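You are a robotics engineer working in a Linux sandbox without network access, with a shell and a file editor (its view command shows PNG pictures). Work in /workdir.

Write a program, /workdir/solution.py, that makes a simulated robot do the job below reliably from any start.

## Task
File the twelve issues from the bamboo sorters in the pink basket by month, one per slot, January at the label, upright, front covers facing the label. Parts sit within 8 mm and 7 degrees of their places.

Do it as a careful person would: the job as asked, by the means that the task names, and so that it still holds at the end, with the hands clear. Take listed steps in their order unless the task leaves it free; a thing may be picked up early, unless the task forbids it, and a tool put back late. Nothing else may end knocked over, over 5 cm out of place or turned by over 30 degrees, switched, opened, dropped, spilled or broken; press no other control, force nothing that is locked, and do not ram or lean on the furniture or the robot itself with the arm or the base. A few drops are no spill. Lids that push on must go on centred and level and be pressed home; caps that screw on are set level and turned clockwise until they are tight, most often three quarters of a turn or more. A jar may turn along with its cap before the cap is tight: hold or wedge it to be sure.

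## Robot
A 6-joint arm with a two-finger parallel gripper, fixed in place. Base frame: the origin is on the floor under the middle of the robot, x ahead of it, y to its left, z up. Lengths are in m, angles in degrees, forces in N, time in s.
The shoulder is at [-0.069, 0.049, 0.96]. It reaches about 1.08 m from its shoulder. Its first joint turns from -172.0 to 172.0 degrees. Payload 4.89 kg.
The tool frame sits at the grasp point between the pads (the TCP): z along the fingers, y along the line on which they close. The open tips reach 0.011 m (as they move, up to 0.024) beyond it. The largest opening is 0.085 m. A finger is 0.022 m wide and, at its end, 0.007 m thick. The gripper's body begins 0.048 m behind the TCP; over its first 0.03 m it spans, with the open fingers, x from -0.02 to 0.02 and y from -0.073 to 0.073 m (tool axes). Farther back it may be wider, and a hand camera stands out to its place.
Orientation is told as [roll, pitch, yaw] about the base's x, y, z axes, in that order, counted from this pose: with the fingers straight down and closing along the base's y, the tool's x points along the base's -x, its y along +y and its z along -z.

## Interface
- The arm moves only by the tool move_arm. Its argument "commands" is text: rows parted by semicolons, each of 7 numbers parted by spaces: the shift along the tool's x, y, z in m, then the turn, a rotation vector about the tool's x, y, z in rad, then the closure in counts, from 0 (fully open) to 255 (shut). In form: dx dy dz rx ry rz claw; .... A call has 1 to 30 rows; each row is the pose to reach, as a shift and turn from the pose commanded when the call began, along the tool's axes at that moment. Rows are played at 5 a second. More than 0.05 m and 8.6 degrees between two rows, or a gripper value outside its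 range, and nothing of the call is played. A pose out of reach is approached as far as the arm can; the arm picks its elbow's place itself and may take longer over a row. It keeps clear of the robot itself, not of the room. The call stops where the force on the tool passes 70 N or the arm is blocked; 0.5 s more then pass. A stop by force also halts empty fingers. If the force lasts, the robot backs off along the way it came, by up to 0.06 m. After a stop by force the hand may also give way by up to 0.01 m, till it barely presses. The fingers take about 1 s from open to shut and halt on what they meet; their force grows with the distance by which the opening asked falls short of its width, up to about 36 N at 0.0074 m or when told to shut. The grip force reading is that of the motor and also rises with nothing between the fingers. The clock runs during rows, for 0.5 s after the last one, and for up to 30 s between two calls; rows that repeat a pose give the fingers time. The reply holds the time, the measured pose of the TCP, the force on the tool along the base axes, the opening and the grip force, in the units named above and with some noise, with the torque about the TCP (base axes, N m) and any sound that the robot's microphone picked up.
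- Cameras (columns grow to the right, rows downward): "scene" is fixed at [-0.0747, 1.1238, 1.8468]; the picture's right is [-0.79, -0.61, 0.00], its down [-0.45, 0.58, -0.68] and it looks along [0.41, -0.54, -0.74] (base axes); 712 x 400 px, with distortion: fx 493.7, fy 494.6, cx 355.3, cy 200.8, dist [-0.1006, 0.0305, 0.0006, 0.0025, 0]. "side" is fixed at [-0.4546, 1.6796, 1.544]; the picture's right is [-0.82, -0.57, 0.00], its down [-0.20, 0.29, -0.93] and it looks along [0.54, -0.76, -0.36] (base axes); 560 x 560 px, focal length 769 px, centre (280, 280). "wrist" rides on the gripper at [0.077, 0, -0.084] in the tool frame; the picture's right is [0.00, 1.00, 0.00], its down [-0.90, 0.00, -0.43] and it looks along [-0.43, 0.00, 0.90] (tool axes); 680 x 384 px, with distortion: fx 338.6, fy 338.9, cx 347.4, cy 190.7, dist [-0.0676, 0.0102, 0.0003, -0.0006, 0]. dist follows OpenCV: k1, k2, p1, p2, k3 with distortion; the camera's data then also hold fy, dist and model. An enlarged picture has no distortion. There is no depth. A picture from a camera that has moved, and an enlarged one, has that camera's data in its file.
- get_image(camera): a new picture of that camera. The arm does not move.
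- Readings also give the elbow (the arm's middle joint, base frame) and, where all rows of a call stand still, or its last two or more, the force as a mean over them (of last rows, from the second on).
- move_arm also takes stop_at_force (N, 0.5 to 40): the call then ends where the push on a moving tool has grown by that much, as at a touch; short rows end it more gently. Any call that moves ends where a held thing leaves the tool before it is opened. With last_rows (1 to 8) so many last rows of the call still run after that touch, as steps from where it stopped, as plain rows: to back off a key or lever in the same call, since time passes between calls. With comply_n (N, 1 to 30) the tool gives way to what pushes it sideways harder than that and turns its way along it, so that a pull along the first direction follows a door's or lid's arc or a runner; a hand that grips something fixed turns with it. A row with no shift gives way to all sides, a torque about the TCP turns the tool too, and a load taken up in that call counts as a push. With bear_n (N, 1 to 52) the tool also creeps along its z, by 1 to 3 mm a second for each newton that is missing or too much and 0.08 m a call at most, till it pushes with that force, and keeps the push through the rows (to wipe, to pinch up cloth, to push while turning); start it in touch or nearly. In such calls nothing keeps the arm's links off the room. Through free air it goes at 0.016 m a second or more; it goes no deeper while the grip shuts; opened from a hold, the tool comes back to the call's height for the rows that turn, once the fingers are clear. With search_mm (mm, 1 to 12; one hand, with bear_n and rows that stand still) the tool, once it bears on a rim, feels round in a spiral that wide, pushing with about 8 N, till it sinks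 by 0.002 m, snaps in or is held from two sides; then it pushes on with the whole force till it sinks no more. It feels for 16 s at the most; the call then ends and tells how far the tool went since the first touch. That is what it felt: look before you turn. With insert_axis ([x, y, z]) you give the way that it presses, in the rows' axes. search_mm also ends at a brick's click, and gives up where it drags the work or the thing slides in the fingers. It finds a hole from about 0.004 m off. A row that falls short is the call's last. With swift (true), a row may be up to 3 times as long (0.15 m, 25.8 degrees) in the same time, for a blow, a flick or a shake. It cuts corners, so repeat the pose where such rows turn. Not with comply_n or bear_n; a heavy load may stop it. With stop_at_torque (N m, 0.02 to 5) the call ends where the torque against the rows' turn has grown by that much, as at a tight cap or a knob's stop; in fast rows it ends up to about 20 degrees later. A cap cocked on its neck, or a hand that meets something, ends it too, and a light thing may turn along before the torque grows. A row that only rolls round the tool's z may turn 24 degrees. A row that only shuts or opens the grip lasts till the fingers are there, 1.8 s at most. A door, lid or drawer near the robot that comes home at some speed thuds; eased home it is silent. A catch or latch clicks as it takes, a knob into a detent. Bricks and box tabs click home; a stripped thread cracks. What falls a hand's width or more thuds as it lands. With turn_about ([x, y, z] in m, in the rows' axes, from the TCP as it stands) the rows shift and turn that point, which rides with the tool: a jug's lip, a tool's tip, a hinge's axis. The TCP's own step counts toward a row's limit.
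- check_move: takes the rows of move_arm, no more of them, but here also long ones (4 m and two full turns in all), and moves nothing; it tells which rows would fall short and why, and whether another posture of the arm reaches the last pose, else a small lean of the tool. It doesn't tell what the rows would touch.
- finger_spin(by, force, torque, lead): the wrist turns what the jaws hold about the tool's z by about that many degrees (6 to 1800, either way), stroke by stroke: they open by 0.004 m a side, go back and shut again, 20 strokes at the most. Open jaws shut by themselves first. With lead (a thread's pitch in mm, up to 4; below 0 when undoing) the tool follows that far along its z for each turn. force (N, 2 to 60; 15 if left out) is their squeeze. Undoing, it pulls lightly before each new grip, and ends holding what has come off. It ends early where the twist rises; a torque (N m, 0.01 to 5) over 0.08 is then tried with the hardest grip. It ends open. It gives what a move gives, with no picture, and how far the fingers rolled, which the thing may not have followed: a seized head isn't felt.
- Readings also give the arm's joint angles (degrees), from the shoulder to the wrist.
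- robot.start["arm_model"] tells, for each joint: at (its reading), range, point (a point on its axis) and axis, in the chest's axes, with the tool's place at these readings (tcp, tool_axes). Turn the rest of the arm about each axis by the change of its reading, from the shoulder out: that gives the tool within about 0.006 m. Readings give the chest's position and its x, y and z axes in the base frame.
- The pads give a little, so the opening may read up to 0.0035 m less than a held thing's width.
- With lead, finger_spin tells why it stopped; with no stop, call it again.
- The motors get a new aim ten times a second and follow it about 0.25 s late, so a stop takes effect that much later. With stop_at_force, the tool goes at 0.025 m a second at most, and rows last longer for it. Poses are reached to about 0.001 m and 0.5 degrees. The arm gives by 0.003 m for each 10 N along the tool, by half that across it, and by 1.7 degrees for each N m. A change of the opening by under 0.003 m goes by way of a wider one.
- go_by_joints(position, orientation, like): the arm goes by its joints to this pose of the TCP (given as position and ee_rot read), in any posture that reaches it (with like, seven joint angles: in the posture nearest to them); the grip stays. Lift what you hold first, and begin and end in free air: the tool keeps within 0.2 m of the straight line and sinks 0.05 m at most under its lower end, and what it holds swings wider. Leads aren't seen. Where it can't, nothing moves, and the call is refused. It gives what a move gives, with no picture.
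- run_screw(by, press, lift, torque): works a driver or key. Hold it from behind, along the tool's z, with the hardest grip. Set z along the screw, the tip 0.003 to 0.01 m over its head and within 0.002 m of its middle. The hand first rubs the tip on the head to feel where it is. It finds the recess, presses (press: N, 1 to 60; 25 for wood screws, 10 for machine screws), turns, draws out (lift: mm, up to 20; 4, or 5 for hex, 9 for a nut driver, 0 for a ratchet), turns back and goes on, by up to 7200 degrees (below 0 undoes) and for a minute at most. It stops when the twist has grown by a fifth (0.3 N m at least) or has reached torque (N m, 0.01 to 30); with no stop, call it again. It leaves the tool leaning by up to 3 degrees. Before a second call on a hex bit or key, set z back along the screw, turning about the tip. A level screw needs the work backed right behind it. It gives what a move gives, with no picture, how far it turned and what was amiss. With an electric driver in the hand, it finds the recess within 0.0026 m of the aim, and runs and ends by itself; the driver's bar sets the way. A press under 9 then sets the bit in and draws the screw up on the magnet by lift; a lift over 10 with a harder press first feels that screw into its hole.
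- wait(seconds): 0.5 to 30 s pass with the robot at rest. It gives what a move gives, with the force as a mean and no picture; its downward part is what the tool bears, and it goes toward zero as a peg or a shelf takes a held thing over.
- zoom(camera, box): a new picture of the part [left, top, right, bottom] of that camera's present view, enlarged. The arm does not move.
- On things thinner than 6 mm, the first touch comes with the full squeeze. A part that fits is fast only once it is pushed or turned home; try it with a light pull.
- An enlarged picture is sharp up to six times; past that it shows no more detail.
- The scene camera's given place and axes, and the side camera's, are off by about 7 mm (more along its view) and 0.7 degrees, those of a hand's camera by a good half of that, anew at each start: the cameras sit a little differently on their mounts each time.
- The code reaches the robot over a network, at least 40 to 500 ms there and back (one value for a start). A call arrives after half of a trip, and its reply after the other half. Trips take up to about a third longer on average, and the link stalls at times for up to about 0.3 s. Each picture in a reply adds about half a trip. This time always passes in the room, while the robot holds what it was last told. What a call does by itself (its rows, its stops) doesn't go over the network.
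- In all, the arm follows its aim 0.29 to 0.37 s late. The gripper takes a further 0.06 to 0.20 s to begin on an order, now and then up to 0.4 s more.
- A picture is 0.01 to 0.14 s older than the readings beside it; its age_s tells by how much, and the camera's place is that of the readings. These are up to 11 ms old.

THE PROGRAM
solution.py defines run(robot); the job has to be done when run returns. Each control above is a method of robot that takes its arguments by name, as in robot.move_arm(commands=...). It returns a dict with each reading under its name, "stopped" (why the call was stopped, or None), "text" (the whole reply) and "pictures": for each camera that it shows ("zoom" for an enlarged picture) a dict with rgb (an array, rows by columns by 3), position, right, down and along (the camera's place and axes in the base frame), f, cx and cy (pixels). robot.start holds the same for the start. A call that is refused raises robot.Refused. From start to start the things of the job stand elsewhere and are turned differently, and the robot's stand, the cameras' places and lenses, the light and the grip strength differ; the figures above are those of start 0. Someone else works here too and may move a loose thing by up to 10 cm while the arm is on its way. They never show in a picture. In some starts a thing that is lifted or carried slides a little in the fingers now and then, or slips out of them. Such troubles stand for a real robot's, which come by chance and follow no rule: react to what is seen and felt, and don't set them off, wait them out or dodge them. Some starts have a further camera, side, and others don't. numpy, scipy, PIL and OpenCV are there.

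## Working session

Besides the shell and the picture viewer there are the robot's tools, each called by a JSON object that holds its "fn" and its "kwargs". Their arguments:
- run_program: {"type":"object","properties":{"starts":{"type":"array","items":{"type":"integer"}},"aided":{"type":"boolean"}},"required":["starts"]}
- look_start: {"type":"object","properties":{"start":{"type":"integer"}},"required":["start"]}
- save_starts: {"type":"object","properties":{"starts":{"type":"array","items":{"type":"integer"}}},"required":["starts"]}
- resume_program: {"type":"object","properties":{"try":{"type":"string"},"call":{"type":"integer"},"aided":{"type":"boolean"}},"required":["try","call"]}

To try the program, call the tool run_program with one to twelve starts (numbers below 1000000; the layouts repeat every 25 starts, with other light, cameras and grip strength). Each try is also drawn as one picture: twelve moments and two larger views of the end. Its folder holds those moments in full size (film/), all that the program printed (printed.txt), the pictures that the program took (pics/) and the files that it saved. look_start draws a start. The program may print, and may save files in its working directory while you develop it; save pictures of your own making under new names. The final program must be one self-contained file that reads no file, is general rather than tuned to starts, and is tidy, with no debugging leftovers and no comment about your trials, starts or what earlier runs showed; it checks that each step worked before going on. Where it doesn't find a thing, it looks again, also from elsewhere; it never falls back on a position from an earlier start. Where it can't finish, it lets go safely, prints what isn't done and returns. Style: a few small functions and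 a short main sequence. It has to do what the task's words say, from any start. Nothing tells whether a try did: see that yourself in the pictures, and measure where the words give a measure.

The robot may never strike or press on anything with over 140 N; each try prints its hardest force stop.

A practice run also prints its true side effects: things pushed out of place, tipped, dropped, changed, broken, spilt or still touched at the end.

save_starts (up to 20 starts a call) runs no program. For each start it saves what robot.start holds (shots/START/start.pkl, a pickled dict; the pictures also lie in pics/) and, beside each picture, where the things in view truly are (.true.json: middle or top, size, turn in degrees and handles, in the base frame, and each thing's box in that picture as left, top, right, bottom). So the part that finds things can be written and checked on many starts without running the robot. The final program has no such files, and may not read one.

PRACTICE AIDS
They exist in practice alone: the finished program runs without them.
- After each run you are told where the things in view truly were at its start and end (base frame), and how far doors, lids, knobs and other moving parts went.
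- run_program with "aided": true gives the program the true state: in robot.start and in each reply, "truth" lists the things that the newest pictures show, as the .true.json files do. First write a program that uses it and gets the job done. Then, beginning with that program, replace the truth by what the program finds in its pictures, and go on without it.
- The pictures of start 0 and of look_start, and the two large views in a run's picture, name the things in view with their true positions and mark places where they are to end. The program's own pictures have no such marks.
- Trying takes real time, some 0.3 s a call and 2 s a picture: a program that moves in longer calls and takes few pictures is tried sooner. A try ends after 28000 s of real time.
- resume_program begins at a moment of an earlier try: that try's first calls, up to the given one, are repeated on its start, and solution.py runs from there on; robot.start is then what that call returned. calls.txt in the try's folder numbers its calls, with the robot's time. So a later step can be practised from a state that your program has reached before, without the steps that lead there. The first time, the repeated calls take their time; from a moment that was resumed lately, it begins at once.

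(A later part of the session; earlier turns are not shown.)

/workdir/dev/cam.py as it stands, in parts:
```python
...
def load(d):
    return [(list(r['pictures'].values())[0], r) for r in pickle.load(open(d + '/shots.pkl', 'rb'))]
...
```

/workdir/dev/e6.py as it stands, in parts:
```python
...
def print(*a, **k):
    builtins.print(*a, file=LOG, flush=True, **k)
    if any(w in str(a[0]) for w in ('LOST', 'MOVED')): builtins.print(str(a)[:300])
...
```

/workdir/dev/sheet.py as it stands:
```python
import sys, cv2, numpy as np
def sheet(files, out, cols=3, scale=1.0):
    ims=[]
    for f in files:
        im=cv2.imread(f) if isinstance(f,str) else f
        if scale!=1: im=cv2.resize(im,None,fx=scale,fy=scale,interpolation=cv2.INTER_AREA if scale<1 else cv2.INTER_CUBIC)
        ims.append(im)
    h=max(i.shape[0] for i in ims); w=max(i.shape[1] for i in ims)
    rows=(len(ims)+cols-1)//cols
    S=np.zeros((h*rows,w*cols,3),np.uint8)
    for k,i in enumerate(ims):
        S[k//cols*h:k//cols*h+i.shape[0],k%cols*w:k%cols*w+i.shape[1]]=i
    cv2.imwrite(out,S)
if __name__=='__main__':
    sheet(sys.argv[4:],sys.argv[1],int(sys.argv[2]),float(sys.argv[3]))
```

View /workdir/view/a.png

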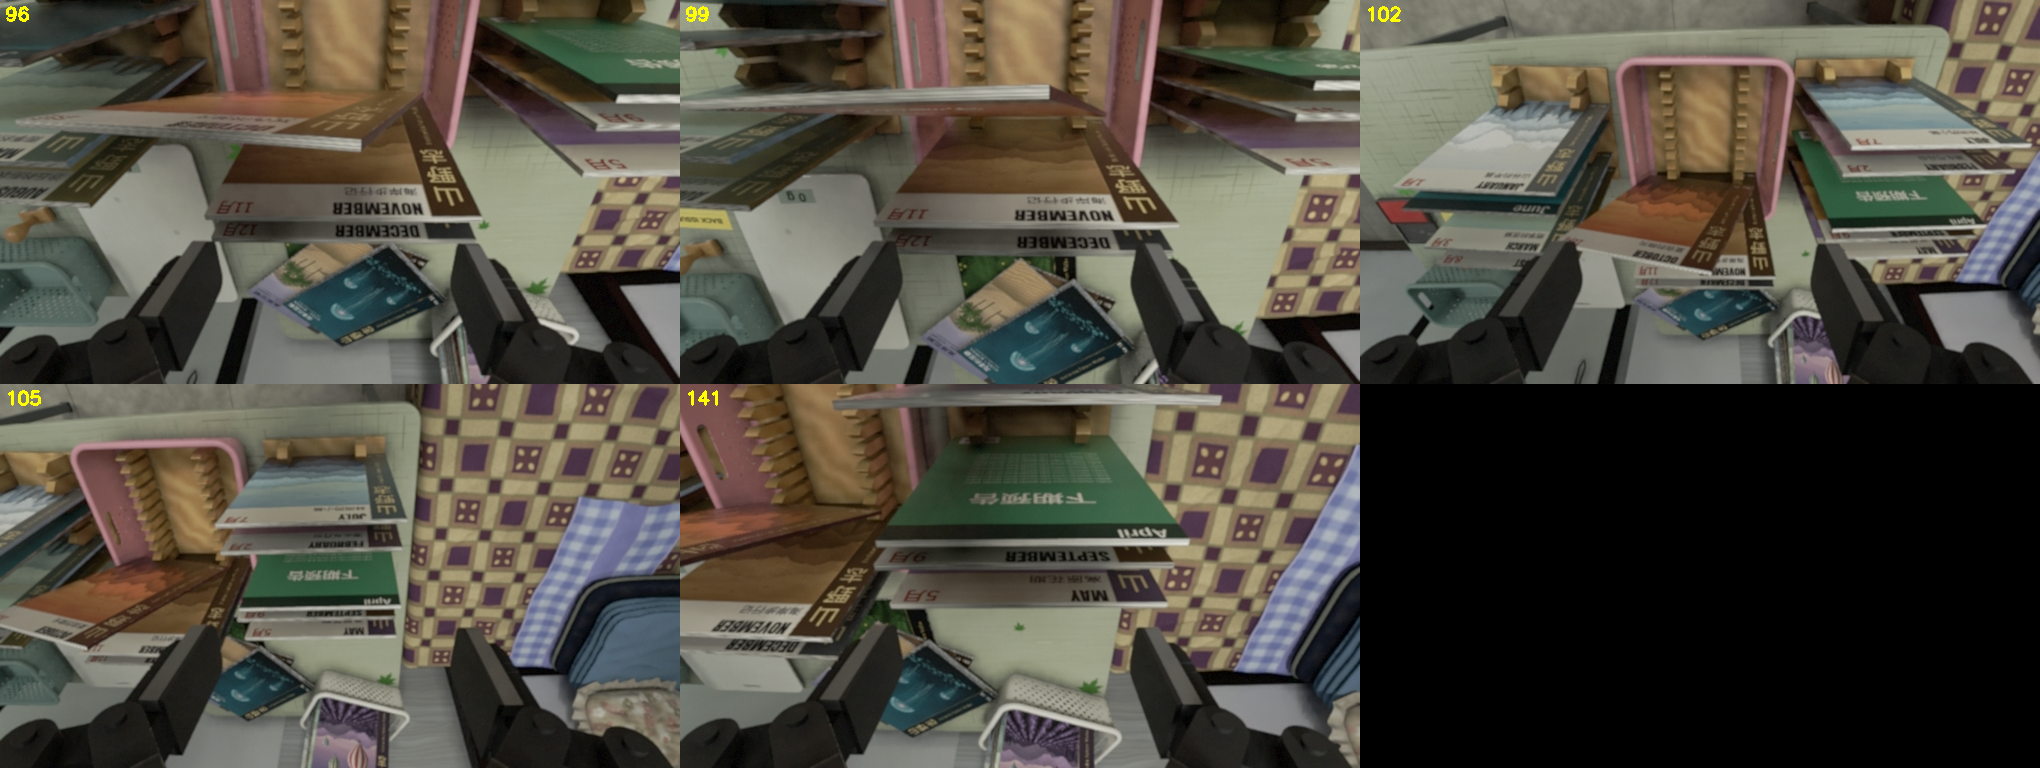

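```bash
cd /workdir; for s in 7 29 30 26; do echo == $s; grep "IN u" runs/010_start$s/log.txt | awk '{printf "%s:(%s,%s|%s,%s) ", $2,$8,$10,$18,$20}'; echo; grep "basket" runs/010_start$s/log.txt | grep err | awk '{printf "(%s,%s) ", $(NF-4),$(NF-2)}'; echo; grep "^month" runs/010_start$s/log.txt | grep -v IN | awk '{printf "%s%s:(%s,%s) ", $2,$4,$10,$12}'; echo; done; python3 - <<'E'
import sys; sys.path.insert(0,'dev')
from cam import *
from sheet import sheet
S=load('runs/009_start7'); D={r.get('tag'):p for p,r in S}
a=D['cal1']['rgb'][160:215,270:520]; b=D['cal2']['rgb'][160:215,180:430]; c=D['label']['rgb'][90:270,250:450]
S2=load('runs/010_start9'); D2={r.get('tag'):(p,r) for p,r in S2}
print({k:v for k,v in D2['38'][0].items() if k!='rgb'}, D2['38'][1]['text'][:300], D2['70'][0]['age_s'])
sheet([cv2.resize(np.clip(x*1.6,0,255).astype(np.uint8)[...,::-1],None,fx=5,fy=5,interpolation=cv2.INTER_CUBIC) for x in (a,b)],'view/a.png',1)
E
```

```text
== 7
12:(2.5,-2.0|-0.7,0.5) 11:(-0.0,-0.0|-0.4,0.8) 10:(6.3,1.0|2.4,0.2) 9:(0.7,-2.0|-0.0,0.3) 8:(7.9,-1.0|3.3,1.7) 7:(0.7,-1.0|-0.3,0.9) 6:(0.2,-0.0|-0.6,0.8) 5:(-0.7,-0.0|-0.6,1.2) 4:(-0.2,1.0|-0.8,1.6) 3:(-0.3,1.0|-0.8,0.4) 2:(-0.6,0.0|-1.3,0.5) 1:(-0.1,3.0|-0.4,1.0) 
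(-2.7,1.1) (-0.8,1.2) (-1.1,1.5) (-0.8,1.5) (-0.7,1.7) (-0.9,1.3) (-1.0,1.4) (-0.1,1.5) (-0.5,1.4) (-0.6,1.3) (-0.3,1.5) (-0.2,1.4) (-0.6,2.5) 
12f:(2.8,1.1) 11b:(-3.0,0.6) 10f:(2.4,1.6) 9f:(-3.6,0.3) 8f:(2.8,0.9) 7f:(-3.6,0.3) 6b:(2.2,0.8) 5f:(-3.6,0.6) 4b:(-2.9,0.9) 3f:(3.5,0.8) 2f:(-2.7,0.9) 1f:(2.9,0.1) 
== 29
12:(8.6,1.1|3.6,-0.7) 11:(5.8,-2.9|1.8,-0.7) 10:(0.0,1.0|-1.1,-0.5) 9:(1.1,2.0|-0.8,-0.8) 8:(6.1,1.0|2.4,-0.0) 7:(0.4,1.0|-0.4,-0.6) 6:(7.1,-2.0|2.2,-1.0) 5:(1.0,-2.0|-0.1,-0.2) 4:(5.3,-2.0|1.5,-0.9) 3:(0.3,-1.0|-0.3,-0.6) 2:(5.2,-3.0|1.4,-0.6) 1:(1.0,-1.0|0.1,-0.3) 
(-1.1,1.1) (-1.2,0.5) (-2.3,-1.9) (-1.7,-1.7) (-1.8,-2.1) (-1.7,1.0) (0.6,1.3) (-2.1,-1.4) (-1.9,-1.2) (-2.1,-1.2) (-2.2,-0.9) (-1.5,-0.8) (-1.6,-0.9) (-1.4,-0.9) (-1.4,-0.7) (-1.4,-0.3) (-1.8,1.9) 
12f:(2.5,-1.1) 11b:(-3.3,0.5) 10f:(2.8,0.1) 9f:(-3.8,-0.6) 8f:(2.3,-0.1) 7f:(-4.3,0.1) 6b:(3.3,-0.9) 5f:(-4.4,0.1) 4b:(-2.8,-0.6) 3f:(2.4,-0.5) 2f:(-3.6,-0.3) 1f:(2.3,-0.1) 
== 30
12:(-0.1,6.0|-1.4,-1.9) 12:(4.6,-3.0|1.5,-0.9) 11:(-0.7,-5.0|-1.7,-0.8) 11:(7.2,-2.9|2.1,-0.4) 10:(0.2,-1.0|-1.0,-0.1) 9:(-0.0,1.0|-0.2,-1.2) 8:(5.8,4.0|1.9,-1.5) 7:(1.4,-4.0|-0.6,-1.7) 6:(-0.7,-1.0|-1.3,-1.3) 5:(-0.4,-2.0|-1.1,-1.3) 4:(-0.6,-3.0|-1.4,-0.4) 3:(7.3,4.0|3.2,-0.8) 2:(5.5,-3.0|1.3,-1.8) 1:(7.6,2.0|3.2,-1.0) 
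(-1.9,-0.1) (-1.7,-0.1) (-1.6,-0.3) (-1.8,-0.1) (-1.6,-0.4) (-1.4,-0.8) (-1.6,-0.7) (-2.1,-0.8) (-1.5,-0.7) (-1.3,-1.5) (-1.2,-1.3) (-1.3,-1.5) (-1.4,-1.5) (-0.9,-1.8) (-1.9,-0.9) 
12f:(1.8,-0.8) 11b:(-3.4,-1.1) 10f:(1.8,-0.8) 9f:(-3.9,-1.6) 8f:(1.8,-1.3) 7f:(-4.2,-0.6) 6b:(1.8,-0.7) 5f:(-4.1,-1.2) 4b:(-4.5,-1.6) 3f:(2.5,-0.9) 2f:(-4.0,-0.7) 2f:(4.7,-1.4) 1f:(2.0,-0.9) 
== 26
12:(0.5,1.0|-0.8,-0.9) 11:(0.1,-2.0|-1.2,-1.0) 10:(4.7,1.0|1.9,-1.1) 9:(-0.1,-2.0|-1.4,-1.0) 8:(0.7,-1.0|-0.0,-1.8) 7:(0.6,2.0|-0.4,-0.8) 6:(0.4,-2.0|-0.1,-1.7) 5:(0.1,1.0|-0.3,-1.1) 4:(7.7,1.1|3.2,-0.7) 3:(3.4,-1.0|2.0,-0.4) 2:(5.6,-1.0|2.8,-1.1) 1:(5.7,3.0|3.1,-0.2) 
(-1.7,0.5) (-0.3,0.7) (-2.0,-1.4) (-1.6,1.1) (-1.3,0.4) (-1.0,-2.0) (-0.5,-1.8) (-0.8,-1.6) (-1.1,-1.3) (-0.8,-1.3) (-0.7,-1.2) (-0.7,-0.8) (-0.7,-0.9) (-0.3,-0.6) (-0.4,-0.4) (-0.3,-0.5) (-0.7,0.6) 
12f:(3.1,-0.5) 11b:(-4.0,-0.0) 11b:(-0.6,-1.2) 10f:(2.0,-0.9) 10f:(-7.1,-1.1) 9f:(-3.7,-0.9) 8f:(3.1,-0.5) 7f:(-3.8,-0.5) 7f:(-1.1,-0.4) 6b:(3.2,-1.0) 5f:(-3.6,-1.0) 4b:(-3.5,-0.9) 3f:(2.1,-1.0) 2f:(-3.0,-0.5) 1f:(2.9,-0.9) 1f:(5.4,-0.7) 
{'position': array([0.5307, 0.598 , 1.3917]), 'right': array([0.7018, 0.6391, 0.3149]), 'down': array([ 0.518 , -0.7611,  0.3902]), 'along': array([ 0.4891, -0.1107, -0.8652]), 'f': 338.6, 'cx': 347.4, 'cy': 190.7, 'fy': 338.9, 'dist': array([-0.0676,  0.0102,  0.0003, -0.0006,  0.    ]), 'model': 'radial', 'age_s': 0.086} taken 0.09
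```

View /workdir/view/a.png

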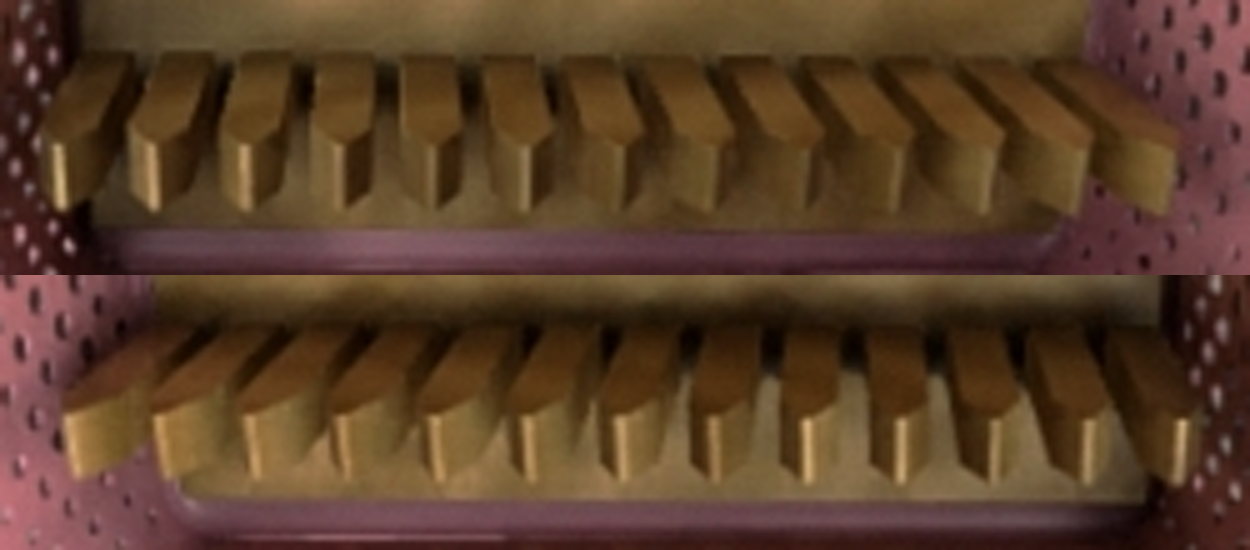

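```bash
cd /workdir && cat dev/main.py
```

```text
"""File twelve monthly issues from their sorters in the slotted basket, January at the label.

The basket is found by its pink rim, an issue by the month printed under its top edge.
The slots are filled from the far end, so that each issue can be read again where it stands.
"""
import base64
import calendar
import zlib
from collections import namedtuple

import cv2
import numpy as np
from scipy.ndimage import gaussian_filter, gaussian_filter1d, uniform_filter1d
from scipy.optimize import least_squares
from scipy.signal import find_peaks
from scipy.spatial.transform import Rotation

# The robot
UP = np.array([0.0, 0.0, 1.0])
FINGERS_DOWN = np.diag([-1.0, 1.0, -1.0])
ARM_BASE, ARM_LENGTH, UPRIGHT_REACH = np.array([0.06, 0.0, 0.96]), 0.81, 0.865
CAMERA, CAMERA_SLANT = np.array([0.077, 0.0, -0.084]), 25.5
MOUNT_SPREAD = np.array([0.006, 0.006, 0.012, 0.012, 0.012, 0.012])
OPEN, WIDE, AJAR, LOOSE, SHUT = 0, 150, 197, 222, 255

# The things
RIM_Z, RIM_HALF, RIM_CORNER = 0.818, np.array([0.1355, 0.1565]), 0.03
SLOT_PITCH, TEETH_Z, BASKET_FLOOR_Z, SORTER_FLOOR_Z = 0.021, 0.804, 0.729, 0.732
HEIGHT, THICKNESS = 0.275, 0.005
GRIP_HEIGHT = HEIGHT - 0.004
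CLEAR_Z = 1.055

# The top bands of the twelve front and twelve back covers, one bit for each 0.5 x 1 mm
COVER_BANDS = (
@BLOB@
)

Issue = namedtuple('Issue', 'score month front top yaw')


class Trouble(Exception):
    """The job cannot go on."""


# ---------------------------------------------------------------- geometry

def heading(yaw):
    return np.array([np.cos(np.radians(yaw)), np.sin(np.radians(yaw)), 0.0])


def turn(axis, degrees):
    return Rotation.from_rotvec(np.radians(degrees) * np.asarray(axis)).as_matrix()


def unit(vectors):
    return vectors / np.linalg.norm(vectors, axis=-1, keepdims=True)


def at(point, z):
    return np.array([point[0], point[1], z])


def radius(point):
    return np.linalg.norm((point - ARM_BASE)[:2])


def stretch(place, axes):
    """Distance from shoulder to wrist that this pose of the tool needs."""
    wrist = place - 0.242 * axes[:, 2] - ARM_BASE
    side = heading(90 + np.degrees(np.arctan2(wrist[1], wrist[0]) - np.arcsin(0.134 / max(np.hypot(*wrist[:2]), 0.134))))
    return np.linalg.norm(wrist - 0.134 * side - 0.1 * unit(np.cross(axes[:, 2], side)))


def within_reach(pivot, offset, axes):
    """The pose at pivot + offset, leant towards the robot about the pivot as far as reach demands."""
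    hinge = unit(np.cross(pivot - ARM_BASE, UP))
    for degrees in np.arange(0, 40, 0.2):
        lean = turn(hinge, degrees)
        if stretch(pivot + lean @ offset, lean @ axes) < ARM_LENGTH:
            break
    return pivot + lean @ offset, lean @ axes


def upright(point, yaw, height=0.0, tip=0.0):
    """The pose at a height over the point, fingers down, tipped by some degrees across the grip."""
    tipped = turn(heading(yaw), -tip)
    return within_reach(point, tipped @ UP * height, tipped @ turn(UP, yaw) @ FINGERS_DOWN)


class Basket:
    """The middle of the rim, with the directions along a slot and away from the robot."""

    def __init__(self, x, y, yaw):
        self.middle, self.yaw = np.array([x, y, RIM_Z]), yaw
        self.along, self.away = heading(yaw), heading(yaw + 90)

    def slot(self, number):
        """The middle of a slot's floor, counted from the robot's end."""
        return at(self.middle + (number - 6.5) * SLOT_PITCH * self.away, BASKET_FLOOR_Z)

    def nearest_slot(self, point):
        return round((point - self.middle) @ self.away / SLOT_PITCH + 6.5)

    def holds(self, point):
        return np.all(np.abs(np.array([self.along, self.away]) @ (point - self.middle)) < RIM_HALF)


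# ---------------------------------------------------------------- arm and camera

class View:
    """A picture, with the shift and turn by which its camera sits off its given place."""

    def __init__(self, picture, mount=np.zeros(6)):
        self.picture, self.mount, self.eye = picture, mount, np.array(picture['position'])
        red, green, blue = np.moveaxis(picture['rgb'].astype(np.float32), 2, 0)
        self.grey = np.sqrt(green + blue)
        self.chroma = red + blue - 2 * green
        share = cv2.blur(self.chroma, (3, 3)) / cv2.blur(red + green + blue + 20, (3, 3))
        self.pink = np.clip((share - 0.04) / 0.06, 0, 1)

    def project(self, points):
        picture = self.picture
        axes = Rotation.from_rotvec(self.mount[3:]).as_matrix() @ [picture[key] for key in ('right', 'down', 'along')]
        local = (points - self.eye) @ axes.T + self.mount[:3]
        x, y = (np.clip(local[..., k] / np.maximum(local[..., 2], 1e-3), -1.6, 1.6) for k in (0, 1))
        k1, k2, p1, p2, k3 = picture.get('dist', np.zeros(5))
        r = x * x + y * y
        gain = 1 + r * (k1 + r * (k2 + r * k3))
        column = picture['f'] * (x * gain + 2 * p1 * x * y + p2 * (r + 2 * x * x))
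        row = picture.get('fy', picture['f']) * (y * gain + 2 * p2 * x * y + p1 * (r + 2 * y * y))
        return np.stack([column + picture['cx'], row + picture['cy']], -1)

    def sample(self, image, points):
        pixels = self.project(points).astype(np.float32).reshape(-1, points.shape[-2], 2)
        return cv2.remap(image, pixels, None, cv2.INTER_LINEAR, borderMode=cv2.BORDER_REPLICATE).reshape(points.shape[:-1])


class Arm:
    """Moves in the base frame. Each move tells whether it ran to its end."""

    def __init__(self, robot):
        self.robot, self.claw, self.mount = robot, OPEN, np.zeros(6)
        self.reply = robot.start
        self.take_readings()

    def take_readings(self):
        self.place = np.array(self.reply['position'])
        self.axes = Rotation.from_euler('xyz', self.reply['ee_rot'], degrees=True).as_matrix() @ FINGERS_DOWN

    def yaw(self):
        _, _, z, w = Rotation.from_matrix(self.axes @ FINGERS_DOWN).as_quat()
        return np.degrees(2 * np.arctan(z / w))

    def foot(self, height=GRIP_HEIGHT):
        return self.place + height * self.axes[:, 2]

    def grips(self, thickness):
        return self.claw == SHUT and abs(self.reply['finger_gap'] - thickness) < 0.003

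    def row(self, place, axes):
        step = [*self.axes.T @ (place - self.place), *Rotation.from_matrix(self.axes.T @ axes).as_rotvec()]
        return ' '.join('%.5f' % value for value in step) + ' %d' % self.claw

    def play(self, poses, **options):
        rows = []
        for (start, start_axes), (end, end_axes) in zip([(self.place, self.axes)] + poses, poses):
            spin = Rotation.from_matrix(start_axes.T @ end_axes).as_rotvec(degrees=True)
            count = int(max(np.linalg.norm(end - start) / 0.04, np.linalg.norm(spin) / 8)) + 1
            rows += [(start + k / count * (end - start), start_axes @ turn(spin, k / count)) for k in range(1, count + 1)]
        for first in range(0, len(rows), 30):
            part = rows[first:first + 30]
            self.reply = self.robot.move_arm(commands='; '.join(self.row(*pose) for pose in part), **options)
            if self.reply['stopped']:
                self.take_readings()
                return False
            self.place, self.axes = part[-1]
        return True

    def glide(self, point, yaw, height=0.0, tip=0.0, step=0.02, **options):
        """Take the point at that height under the fingers along a straight line."""
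        start, start_yaw = self.foot(height), self.yaw()
        count = int(max(np.linalg.norm(point - start) / step, abs(yaw - start_yaw) / 7.5)) + 1
        return self.play([upright(start + share * (point - start), start_yaw + share * (yaw - start_yaw), height, tip)
                          for share in np.arange(1, count + 1) / count], **options)

    def set_claw(self, claw):
        self.claw = claw
        return self.play([(self.place, self.axes)])

    def let_go(self, claw=LOOSE):
        """Open just enough and come straight up, clear of all issues."""
        if self.claw == SHUT:
            self.set_claw(claw)
        if self.place[2] < CLEAR_Z - 0.005:
            self.glide(at(self.place, CLEAR_Z), self.yaw())

    def travel(self, pose, claw):
        self.let_go()
        self.claw = claw
        return self.play([pose])

    def picture(self, camera='wrist'):
        self.play([(self.place, self.axes)])
        self.take_readings()
        return View(self.robot.get_image(camera=camera)['pictures'][camera], self.mount * (camera == 'wrist'))

    def look(self, aim, bearing, back, up):
        """A picture of the aim along that bearing, from so far back and up."""
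        axes = turn(UP, bearing) @ FINGERS_DOWN @ turn([0, 1, 0], CAMERA_SLANT - np.degrees(np.arctan2(back, up)))
        self.travel(within_reach(aim, up * UP - back * heading(bearing) - axes @ CAMERA, axes), OPEN)
        return self.picture()


# ---------------------------------------------------------------- finding the basket

def rim_outline(basket):
    """Points on the rim's outer edge and their outward directions."""
    flat = RIM_HALF - RIM_CORNER
    marks = []
    for quarter, corner in enumerate(flat * [(1, 1), (-1, 1), (-1, -1), (1, -1)]):
        onward, outward = heading(90 * quarter + 180)[:2], heading(90 * quarter + 90)[:2]
        marks += [(corner, heading(90 * quarter + angle)[:2]) for angle in range(0, 90, 15)]
        marks += [(corner + step * onward, outward) for step in np.arange(0, 2 * abs(flat @ onward), 0.007)]
    inner, outward = np.swapaxes(marks, 0, 1) @ [basket.along, basket.away]
    return basket.middle + inner + RIM_CORNER * outward, outward


def rim_marks(view, basket, reach):
    """Which outline points have an edge of pink within reach, its pixels and its normals."""
    points, outward = rim_outline(basket)
    onward = np.cross(UP, outward)
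    offsets = np.arange(-reach - 0.004, reach + 0.004, 0.0005)
    grid = points[:, None] + offsets[:, None] * outward[:, None] + np.reshape([-0.002, 0, 0.002], (3, 1, 1, 1)) * onward[:, None]
    chroma, pink = view.sample(view.chroma, grid).mean(0), view.sample(view.pink, grid).mean(0)
    fall = -gaussian_filter1d(chroma, 2, order=1)[:, 8:-8] * (pink[:, :-16] - pink[:, 16:] > 0.5)
    pixels = view.project(points + offsets[8 + np.argmax(fall, 1), None] * outward)
    normals = unit(view.project(points + 0.001 * onward) - view.project(points)) @ [[0, 1], [-1, 0]]
    in_picture = np.all((pixels > 5) & (pixels < np.array(view.pink.shape[::-1]) - 6), 1)
    rays = points - view.eye
    wall_hidden = (rays * outward).sum(1) > 0.15 * rays[:, 2]
    good = in_picture & wall_hidden & (fall.max(1) > 0)
    return good, pixels[good], normals[good]


def fit_basket(views, guess, calibrate=False):
    """Fit the rim, and if asked the camera's mount. Returns how many marks agree, and the basket."""
    def errors(values):
        points = rim_outline(Basket(*values[:3]))[0]
        misses = [(values - start) / spread]
        for view, (good, pixels, normals) in zip(views, marks):
            view.mount = values[3:] if calibrate else view.mount
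            misses.append(((view.project(points[good]) - pixels) * normals).sum(1))
        return np.concatenate(misses)

    count = 9 if calibrate else 3
    values = start = np.r_[guess.middle[:2], guess.yaw, np.zeros(6)][:count]
    spread = np.r_[0.03, 0.03, 10, MOUNT_SPREAD][:count]
    for reach in (0.014, 0.006, 0.003):
        marks = [rim_marks(view, Basket(*values[:3]), reach) for view in views]
        values = least_squares(errors, values, loss='cauchy', f_scale=0.7, x_scale=spread).x
    return (np.abs(errors(values)[count:]) < 1).sum(), Basket(*values[:3])


def spot_basket(view, near, span, yaws):
    """Where a rim that is pink inside and not outside fits the picture best, to about a centimetre."""
    step, half = 0.004, 44
    cells = np.abs(np.stack(np.meshgrid(*[np.arange(-half, half + 1) * step] * 2), -1))
    beyond = np.linalg.norm(np.maximum(cells - RIM_HALF + RIM_CORNER, 0), axis=-1) - RIM_CORNER
    ring = (-np.sign(beyond) * (np.abs(beyond) < 0.012)).astype(np.float32)
    ticks = np.arange(-span - half * step, span + half * step, step)
    fits = []
    for yaw in yaws:
        grid = at(near, RIM_Z) + ticks[:, None] * heading(yaw) + ticks[:, None, None] * heading(yaw + 90)
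        _, score, _, (column, row) = cv2.minMaxLoc(cv2.matchTemplate(view.sample(view.pink, grid), ring, cv2.TM_CCORR))
        fits.append((score, *grid[row + half, column + half, :2], yaw))
    _, x, y, yaw = max(fits)
    square = np.degrees(np.arctan2(y, x)) - 90
    return Basket(x, y, square + (yaw - square + 90) % 180 - 90)


def spot_again(view, basket):
    return spot_basket(view, basket.middle, 0.13, basket.yaw + np.arange(-30, 31, 2))


def overviews(arm):
    yield arm.picture('scene')
    for bearing in (45, 0, 90):
        yield arm.look(at(ARM_BASE + 0.75 * heading(bearing), RIM_Z), bearing, 0.25, 0.55)
        yield arm.picture('scene')


def find_basket(arm):
    """Find the basket, and calibrate the wrist camera on its rim seen from three sides."""
    for overview in overviews(arm):
        guess = spot_basket(overview, ARM_BASE, 1.0, range(0, 180, 5))
        if not 0.45 < radius(guess.middle) < 0.95:
            continue
        guess = spot_again(arm.look(guess.middle, guess.yaw + 90, 0.15, 0.42), guess)
        views = [arm.look(guess.middle - 0.05 * guess.away + 0.05 * heading(bearing), bearing, 0.13, 0.34)
                 for bearing in guess.yaw + np.array([0, 90, 180])]
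        marks, basket = fit_basket(views, guess, calibrate=True)
        if marks > 180:
            arm.mount = views[0].mount
            return basket
    raise Trouble('the basket was not found')


def label_is_near(arm, basket):
    """Whether the label covers the pink of the end wall that faces the robot."""
    wall = basket.middle - 0.14 * basket.away - 0.047 * UP
    sides, rows = np.arange(-0.09, 0.09, 0.002), np.arange(-0.01, 0.01, 0.002)
    for swing in (0, -20, 20):
        view = arm.look(wall, basket.yaw + 90 + swing, 0.19, 0.29)
        pink = view.sample(view.pink, wall + sides[:, None] * basket.along + rows[:, None, None] * UP).mean(0)
        middle, flanks = pink[np.abs(sides) < 0.035].mean(), pink[np.abs(sides) > 0.065].mean()
        if flanks > 0.4 and abs(middle / flanks - 0.5) > 0.2:
            return middle < flanks / 2
    raise Trouble('the end with the label was not found')


# ---------------------------------------------------------------- reading the issues

def strokes(bands):
    return bands - gaussian_filter1d(bands, 5)


def cover_patterns():
    bits = np.unpackbits(np.frombuffer(zlib.decompress(base64.b85decode(COVER_BANDS)), np.uint8))
    bands = np.pad(bits.reshape(24, 205, 2, 16).mean(2).swapaxes(1, 2), ((0, 0), (1, 1), (0, 0)), 'edge')
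    patterns = strokes(gaussian_filter(bands, (0, 1.0, 0.7)))[:, :, 6:-6]
    return patterns / np.linalg.norm(patterns, axis=(1, 2), keepdims=True)


def edge_yaws(view, aim, yaw):
    """The directions in which the clearest straight edges run near the aim."""
    yaws = yaw + np.arange(-35, 35, 0.5)
    sides, depths = np.arange(-0.11, 0.11, 0.003)[:, None], np.arange(-0.07, 0.07, 0.001)[:, None, None]
    clarity = np.array([np.var(np.diff(view.sample(view.grey, aim + sides * heading(y) + depths * heading(y + 90)).mean(1)))
                        for y in yaws])
    peaks = find_peaks(clarity, distance=8)[0]
    return yaws[peaks[np.argsort(-clarity[peaks])[:3]]]


def match_covers(view, aim, yaw):
    """For each cover, its best match on the upright planes of that yaw whose top is level with the aim."""
    patterns = cover_patterns()
    _, height, width = patterns.shape
    along, across = heading(yaw), heading(yaw + 90)
    drop = view.eye[2] - aim[2]
    depths = np.arange(0.25 * drop, 1.2 * drop, 0.001) + (view.eye - aim) @ across
    sides, rows = np.arange(-256, 256) * 0.001, (np.arange(height) + 0.5) * 0.001
    grid = aim + depths[:, None, None, None] * across - rows[:, None, None] * UP + sides[:, None] * along
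    bands = strokes(view.sample(view.grey, grid))
    spectra = np.einsum('drf,prf->pdf', np.fft.rfft(bands), np.fft.rfft(patterns, len(sides)).conj(), optimize=True)
    contrast = uniform_filter1d((bands ** 2).mean(1), width)[:, width // 2:-(width // 2)] + 0.05 ** 2
    for index, scores in enumerate(np.fft.irfft(spectra)[..., :1 - width] / np.sqrt(contrast * height * width)):
        depth, side = np.unravel_index(np.argmax(scores), scores.shape)
        top = aim + (depths[depth] + THICKNESS / 2) * across + sides[side + width // 2] * along
        yield Issue(scores.max(), index % 12 + 1, index < 12, top, yaw)


def read_issues(view, aim, yaw):
    """The issues that can be read in the picture, by month. Of rival readings the better one stands."""
    found = {}
    matches = [issue for edge in edge_yaws(view, aim, yaw) for issue in match_covers(view, aim, edge)]
    for issue in sorted(matches, key=lambda match: -match.score):
        rivals = [other for other in found.values() if np.linalg.norm(issue.top - other.top) < 0.15
                  and abs((issue.top - other.top) @ heading(other.yaw + 90)) < 0.007]
        if issue.score > 0.6 and issue.month not in found and not rivals:
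            found[issue.month] = issue
    return found


class Desk:
    """What is known of the basket and the issues, kept up to date by looking."""

    def __init__(self, arm):
        self.arm, self.seen, self.drawn = arm, {}, 0.0
        self.basket = find_basket(arm)
        self.label_near = label_is_near(arm, self.basket)

    def slot_number(self, month):
        return month if self.label_near else 13 - month

    def slot(self, month):
        return self.basket.slot(self.slot_number(month))

    def is_filed(self, issue, play=0.0045):
        return (issue.front == self.label_near and abs(issue.yaw - self.basket.yaw) < 5
                and self.basket.nearest_slot(issue.top) == self.slot_number(issue.month)
                and abs((issue.top - self.basket.middle) @ self.basket.along) < play)

    def track_basket(self, view):
        fits = [fit_basket([view], guess) for guess in (self.basket, spot_again(view, self.basket))]
        marks, basket = max(fits, key=lambda fit: fit[0])
        if marks > 30:
            self.basket = basket
        return marks > 30

    def look_at_basket(self):
        if not any(self.track_basket(self.arm.look(self.basket.middle, self.basket.yaw + 90, back, 0.5)) for back in (0.18, 0.1)):
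            raise Trouble('the basket went out of sight')

    def read(self, point, yaw, back, up):
        aim = at(point, HEIGHT + (BASKET_FLOOR_Z if self.basket.holds(point) else SORTER_FLOOR_Z))
        found = read_issues(self.arm.look(aim, yaw + 90, back, up), aim, yaw)
        self.seen.update(found)
        return found

    def read_closely(self, month):
        guess = self.seen.pop(month)
        for back in (0.125, 0.085):
            issue = self.read(guess.top, guess.yaw, back, 0.19).get(month)
            if issue and np.linalg.norm(issue.top - guess.top) < 0.03:
                return issue
            guess = self.seen.pop(month, guess)
        return None

    def find(self, month):
        """Read the issue where it was last seen; failing that, search beside and in the basket."""
        places = [(side, depth) for depth in (-0.06, 0.04, -0.14) for side in (0, -0.3, 0.3)] + [(-0.45, -0.06), (0.45, -0.06)]
        for side, depth in places:
            issue = month in self.seen and self.read_closely(month)
            if issue:
                return issue
            self.read(self.basket.middle + side * self.basket.along + depth * self.basket.away, self.basket.yaw, 0.22, 0.32)
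        return month in self.seen and self.read_closely(month)

    def misplaced(self):
        """The months that a last look along the basket shows out of place."""
        self.look_at_basket()
        return {month for number in (10, 6, 2) for month, issue in self.read(self.basket.slot(number), self.basket.yaw, 0.11, 0.22).items()
                if not self.is_filed(issue, play=0.007)}


# ---------------------------------------------------------------- handling

def draw_basket(arm, desk, wanted):
    """By its near rim, slide the basket till it stands so much nearer than it was found."""
    for _ in range(3):
        if abs(wanted - desk.drawn) < 0.008:
            return
        desk.look_at_basket()
        basket = desk.basket
        rim = basket.middle - (RIM_HALF[1] - 0.006) * basket.away + 0.002 * UP
        if arm.travel(upright(at(rim, CLEAR_Z), basket.yaw), WIDE) and arm.glide(rim, basket.yaw, stop_at_force=6):
            arm.set_claw(SHUT)
            if arm.grips(0.012):
                arm.glide(rim + (desk.drawn - wanted) * basket.away, basket.yaw, step=0.008)
        arm.let_go(WIDE)
        desk.look_at_basket()
        desk.drawn += (basket.middle - desk.basket.middle) @ basket.away


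def bring_in_reach(arm, desk, month):
    """Have the basket nearer for as long as the slots lie beyond the reach of the upright hand."""
    excess = radius(desk.slot(month) + desk.drawn * desk.basket.away) - UPRIGHT_REACH
    draw_basket(arm, desk, max(desk.drawn, excess + 0.012) if excess > 0 else 0.0)


def pick_up(arm, desk, issue):
    """Grip the middle of the top edge, turned so that the cover will face the label, and lift.

    Returns the place and yaw at which the issue stood, or None if it is not in the hand.
    """
    basket = desk.basket
    yaw = issue.yaw + (0 if issue.front == desk.label_near else 180)
    entry = grip = issue.top
    if basket.holds(issue.top):
        lean = (issue.top - basket.slot(basket.nearest_slot(issue.top))) @ basket.away
        entry, grip = issue.top - 0.002 * basket.away, issue.top - (lean + 0.002) * basket.away
    foot = grip - HEIGHT * UP
    lifted = (arm.travel(upright(entry + 0.042 * UP, yaw), AJAR)
              and arm.glide(entry + 0.017 * UP, yaw, stop_at_force=5)
              and arm.glide(foot, yaw, GRIP_HEIGHT, stop_at_force=5)
              and arm.set_claw(SHUT) and arm.grips(THICKNESS)
              and arm.glide(at(foot, CLEAR_Z), yaw, GRIP_HEIGHT))
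    return (foot, yaw) if lifted else None


def lower(arm, floor, yaw, tip=0.0):
    """Feel the held issue down into a slot. If it sticks on the way, lift it again."""
    above = at(floor, CLEAR_Z) + np.radians(tip) * HEIGHT * heading(yaw + 90)
    if arm.glide(above, yaw, GRIP_HEIGHT) and arm.glide(at(floor, TEETH_Z + 0.03), yaw, GRIP_HEIGHT, stop_at_force=6):
        arm.glide(floor, yaw, GRIP_HEIGHT, tip, stop_at_force=8)
    seated = arm.foot()[2] < TEETH_Z - 0.03
    if not seated and arm.grips(THICKNESS):
        arm.glide(at(arm.foot(), CLEAR_Z), yaw, GRIP_HEIGHT)
    return seated


def put_in_slot(arm, desk, month):
    """Go in tipped clear of the issue behind, then leave both leaning away from the next one."""
    for nudge in (0, 0.003, -0.003):
        lookout = at(desk.slot(month) - 0.06 * desk.basket.along, CLEAR_Z)
        if not (arm.grips(THICKNESS) and arm.glide(lookout, desk.basket.yaw, GRIP_HEIGHT) and desk.track_basket(arm.picture())):
            return False
        if lower(arm, desk.slot(month) + nudge * desk.basket.away, desk.basket.yaw, tip=-1.2):
            arm.glide(at(desk.slot(month), arm.foot()[2]), desk.basket.yaw, GRIP_HEIGHT, tip=0.7)
            return True
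    return False


def file_issue(arm, desk, month):
    """Move the issue till it is seen to stand in its slot."""
    for _ in range(7):
        issue = desk.find(month)
        if not issue or desk.is_filed(issue):
            return bool(issue)
        origin = pick_up(arm, desk, issue)
        if origin and not put_in_slot(arm, desk, month) and arm.grips(THICKNESS):
            lower(arm, *origin)
        yaw = desk.basket.yaw if desk.basket.holds(arm.foot()) else issue.yaw
        desk.seen[month] = issue._replace(top=arm.foot() + HEIGHT * UP, yaw=yaw)
        arm.let_go()
    return False


def run(robot):
    arm, left = Arm(robot), set(range(1, 13))
    try:
        desk = Desk(arm)
        for _ in range(3):
            for month in sorted(left, key=desk.slot_number, reverse=True):
                bring_in_reach(arm, desk, month)
                if file_issue(arm, desk, month):
                    left.remove(month)
            draw_basket(arm, desk, 0.0)
            left |= desk.misplaced()
            if not left:
                break
    except (Trouble, robot.Refused) as reason:
        print('Stopped:', reason)
    arm.let_go()
    print('Not filed: ' + ', '.join(calendar.month_name[month] for month in sorted(left)) if left else 'All twelve are filed.')
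```

```bash
cd /workdir && cat dev/shim.py && cat dev/build.py && cat dev/cam.py dev/v.py && ls runs && wc -c dev/blob.txt
```

```text
# ================= development shim: logs only, the job never uses the truth
import pickle as _pk, time as _tm, traceback as _tb
_LOG = open('log.txt', 'w'); _S = []; _T = {}
_MONTHS = [7, 2, 11, 4, 9, 5, 10, 1, 6, 12, 3, 8]
def _log(*a): print(*a, file=_LOG, flush=True)
class _Robot:
    def __init__(s, r): s.r, s.start, s.Refused, s.n, s.t = r, r.start, r.Refused, 0, 0
    def move_arm(s, **k):
        o = s.r.move_arm(**k); s.n += 1; s.t = o['time']; s.last = o
        if o['stopped']: _log('   STOP', s.n, s.t, _tb.extract_stack()[-4].name, _tb.extract_stack()[-5].name, o['stopped'][:75], o['position'], o['contact_force'], o['finger_gap'])
        x = [l for l in o['text'].split('\n') if 'sound' in l or 'heard' in l or 'thud' in l or 'short' in l]
        if x: _log('   NOTE', s.n, x)
        if np.linalg.norm(o['contact_force']) > 7: _log('   FORCE', s.n, _tb.extract_stack()[-4].name, o['position'], o['contact_force'], o['wrist_torque'])
        return o
    def get_image(s, **k):
        o = s.r.get_image(**k); s.n += 1; o['tag'] = '%d' % s.n; _S.append(o); _T['t'] = o.get('truth', []); return o
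def _wrap(owner, name, after):
    f = owner[name] if isinstance(owner, dict) else getattr(owner, name)
    def g(*a, **k):
        r = f(*a, **k); after(r, *a, **k); return r
    owner.__setitem__(name, g) if isinstance(owner, dict) else setattr(owner, name, g)
def _berr(b):
    t = [t for t in _T['t'] if t['name'] == 'slotted basket']
    if not t: return b.middle.round(4), round(b.yaw, 1)
    e = (b.middle - t[0]['centre']) * 1000
    return 'err u %.1f v %.1f yaw %.1f' % (e @ b.away, e @ b.along, b.yaw - t[0]['yaw'])
def _fit(r, views, guess, calibrate=False):
    _S[-1].setdefault('fits', []).append((r[0], r[1].middle, r[1].yaw))
    if calibrate: _log('calibrated', r[0], _berr(r[1]), (views[0].mount * 1000).round(1))
def _track(r, desk, view):
    _S[-1]['mount'] = desk.arm.mount; _log('   basket', _S[-1]['tag'], [int(f[0]) for f in _S[-1]['fits']], _berr(desk.basket))
def _read(r, desk, point, yaw, back, up):
    _S[-1].update(mount=desk.arm.mount, read=(point, yaw, back, up), basket=(*desk.basket.middle[:2], desk.basket.yaw))
    _log('   read', _S[-1]['tag'], back, ' '.join('%d%s:%.2f' % (m, 'f' if i.front else 'b', i.score) for m, i in r.items()))
def _find(r, desk, month):
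    if not r: return _log('MISSING', month)
    b = desk.basket; d = (r.top - desk.slot(month)) * 1000
    s = 'month %d t%.0f %s %.2f' % (month, desk.arm.robot.t, 'f' if r.front else 'b', r.score)
    if b.holds(r.top): s += ' IN u %.1f v %.1f yaw %.1f %s' % (d @ b.away, d @ b.along, r.yaw - b.yaw, 'ok' if desk.is_filed(r) else 'OFF')
    ts = [t for t in _T['t'] if t['name'] == 'monthly issue']
    if ts:
        t = min(ts, key=lambda t: np.linalg.norm((r.top - t['centre'])[:2])); e = (r.top - t['centre']) * 1000
        s += ' | vs centre u %.1f v %.1f yaw %.1f z %.3f' % (e @ heading(r.yaw + 90), e @ heading(r.yaw), (r.yaw - t['yaw'] + 90) % 180 - 90, t['centre'][2])
    _log(s)
def _pick(r, arm, desk, issue):
    if not r: _log('   PICK FAILED', arm.robot.n, arm.place.round(3), arm.reply['finger_gap'])
def _put(r, arm, desk, month):
    if not r: _log('   PUT FAILED', arm.robot.n, arm.foot().round(3), arm.reply['finger_gap'])
_wrap(globals(), 'fit_basket', _fit); _wrap(Desk, 'track_basket', _track); _wrap(Desk, 'read', _read); _wrap(Desk, 'find', _find)
_wrap(globals(), 'pick_up', _pick); _wrap(globals(), 'put_in_slot', _put)
_wrap(globals(), 'label_is_near', lambda r, *a: _log('label near', r))
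_wrap(globals(), 'draw_basket', lambda r, arm, desk, w: (w or abs(desk.drawn) > 1e-9) and _log('   drawn %.4f wanted %.4f' % (desk.drawn, w)))
_run = run
def run(robot):
    try:
        _run(_Robot(robot))
        T = robot.get_image(camera='scene').get('truth')
        _log('END', T)
    finally:
        _pk.dump(_S, open('shots.pkl', 'wb'))
import sys
s=open('/workdir/dev/main.py').read(); b=open('/workdir/dev/blob.txt').read()
s=s.replace('@BLOB@','\n'.join("    '%s'"%b[k:k+110] for k in range(0,len(b),110)))
open('/workdir/dev/sol.py','w').write(s)
for f in sys.argv[1:]: s+=open('/workdir/dev/%s.py'%f).read()
open('/workdir/solution.py','w').write(s)
import numpy as np, cv2, pickle
from scipy.spatial.transform import Rotation as Rot
DOWN = np.diag([-1.0, 1.0, -1.0])
def tool_axes(ee_rot):
    return Rot.from_euler('xyz', ee_rot, degrees=True).as_matrix() @ DOWN
def project(pic, P):
    d = np.asarray(P, float) - pic['position']
    z = d @ pic['along']; x = d @ pic['right'] / z; y = d @ pic['down'] / z
    if 'dist' in pic:
        k1, k2, p1, p2, k3 = pic['dist']; r = x * x + y * y
        g = 1 + r * (k1 + r * (k2 + r * k3))
        x, y = x * g + 2 * p1 * x * y + p2 * (r + 2 * x * x), y * g + p1 * (r + 2 * y * y) + 2 * p2 * x * y
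    return np.stack([pic['f'] * x + pic['cx'], pic.get('fy', pic['f']) * y + pic['cy']], -1)
def warp(pic, o, ex, ey, xs, ys):
    P = np.asarray(o) + xs[None, :, None] * np.asarray(ex) + ys[:, None, None] * np.asarray(ey)
    q = project(pic, P).astype(np.float32)
    return cv2.remap(pic['rgb'], q[..., 0], q[..., 1], cv2.INTER_CUBIC)
def load(d):
    return [(list(r['pictures'].values())[0], r) for r in pickle.load(open(d + '/shots.pkl', 'rb'))]
def save(f, rgb, gamma=1):
    cv2.imwrite(f, (255 * (np.clip(rgb, 0, 255) / 255.) ** gamma).astype(np.uint8)[..., ::-1] if rgb.ndim == 3 else np.clip(rgb,0,255).astype(np.uint8))
def grid(im, xs, ys, step):
    im = im.copy()
    for x in np.arange(np.ceil(xs.min() / step), np.floor(xs.max() / step) + 1) * step:
        i = int(np.argmin(abs(xs - x))); im[::4, i] = (0, 255, 255); cv2.putText(im, '%d' % round(x * 1000), (i + 2, 12), 0, 0.4, (255, 255, 0))
    for y in np.arange(np.ceil(ys.min() / step), np.floor(ys.max() / step) + 1) * step:
        i = int(np.argmin(abs(ys - y))); im[i, ::4] = (0, 255, 255); cv2.putText(im, '%d' % round(y * 1000), (2, i - 2), 0, 0.4, (255, 255, 0))
    return im
import sys; sys.path.insert(0,'dev')
from cam import *
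from sheet import sheet
S=load(sys.argv[1]); tags=sys.argv[2].split(',')
ims=[]
for t in tags:
    for p,r in S:
        if r.get('tag')==t:
            im=np.ascontiguousarray((255*(p['rgb']/255.)**0.7).astype(np.uint8)[...,::-1]); cv2.putText(im,t,(5,20),0,0.6,(0,255,255),2); ims.append(im)
sheet(ims,'view/a.png',3,float(sys.argv[3]) if len(sys.argv)>3 else 1)
002_start1
003_start0
004_start0
005_start7
006_start4
007_start0
007_start1
007_start2
007_start3
007_start5
007_start8
008_start10
008_start11
008_start25
008_start26
008_start27
008_start28
008_start29
008_start30
008_start33
008_start6
008_start7
008_start9
009_start10
009_start6
009_start7
010_start26
010_start27
010_start29
010_start30
010_start7
010_start9
3298 dev/blob.txt
```

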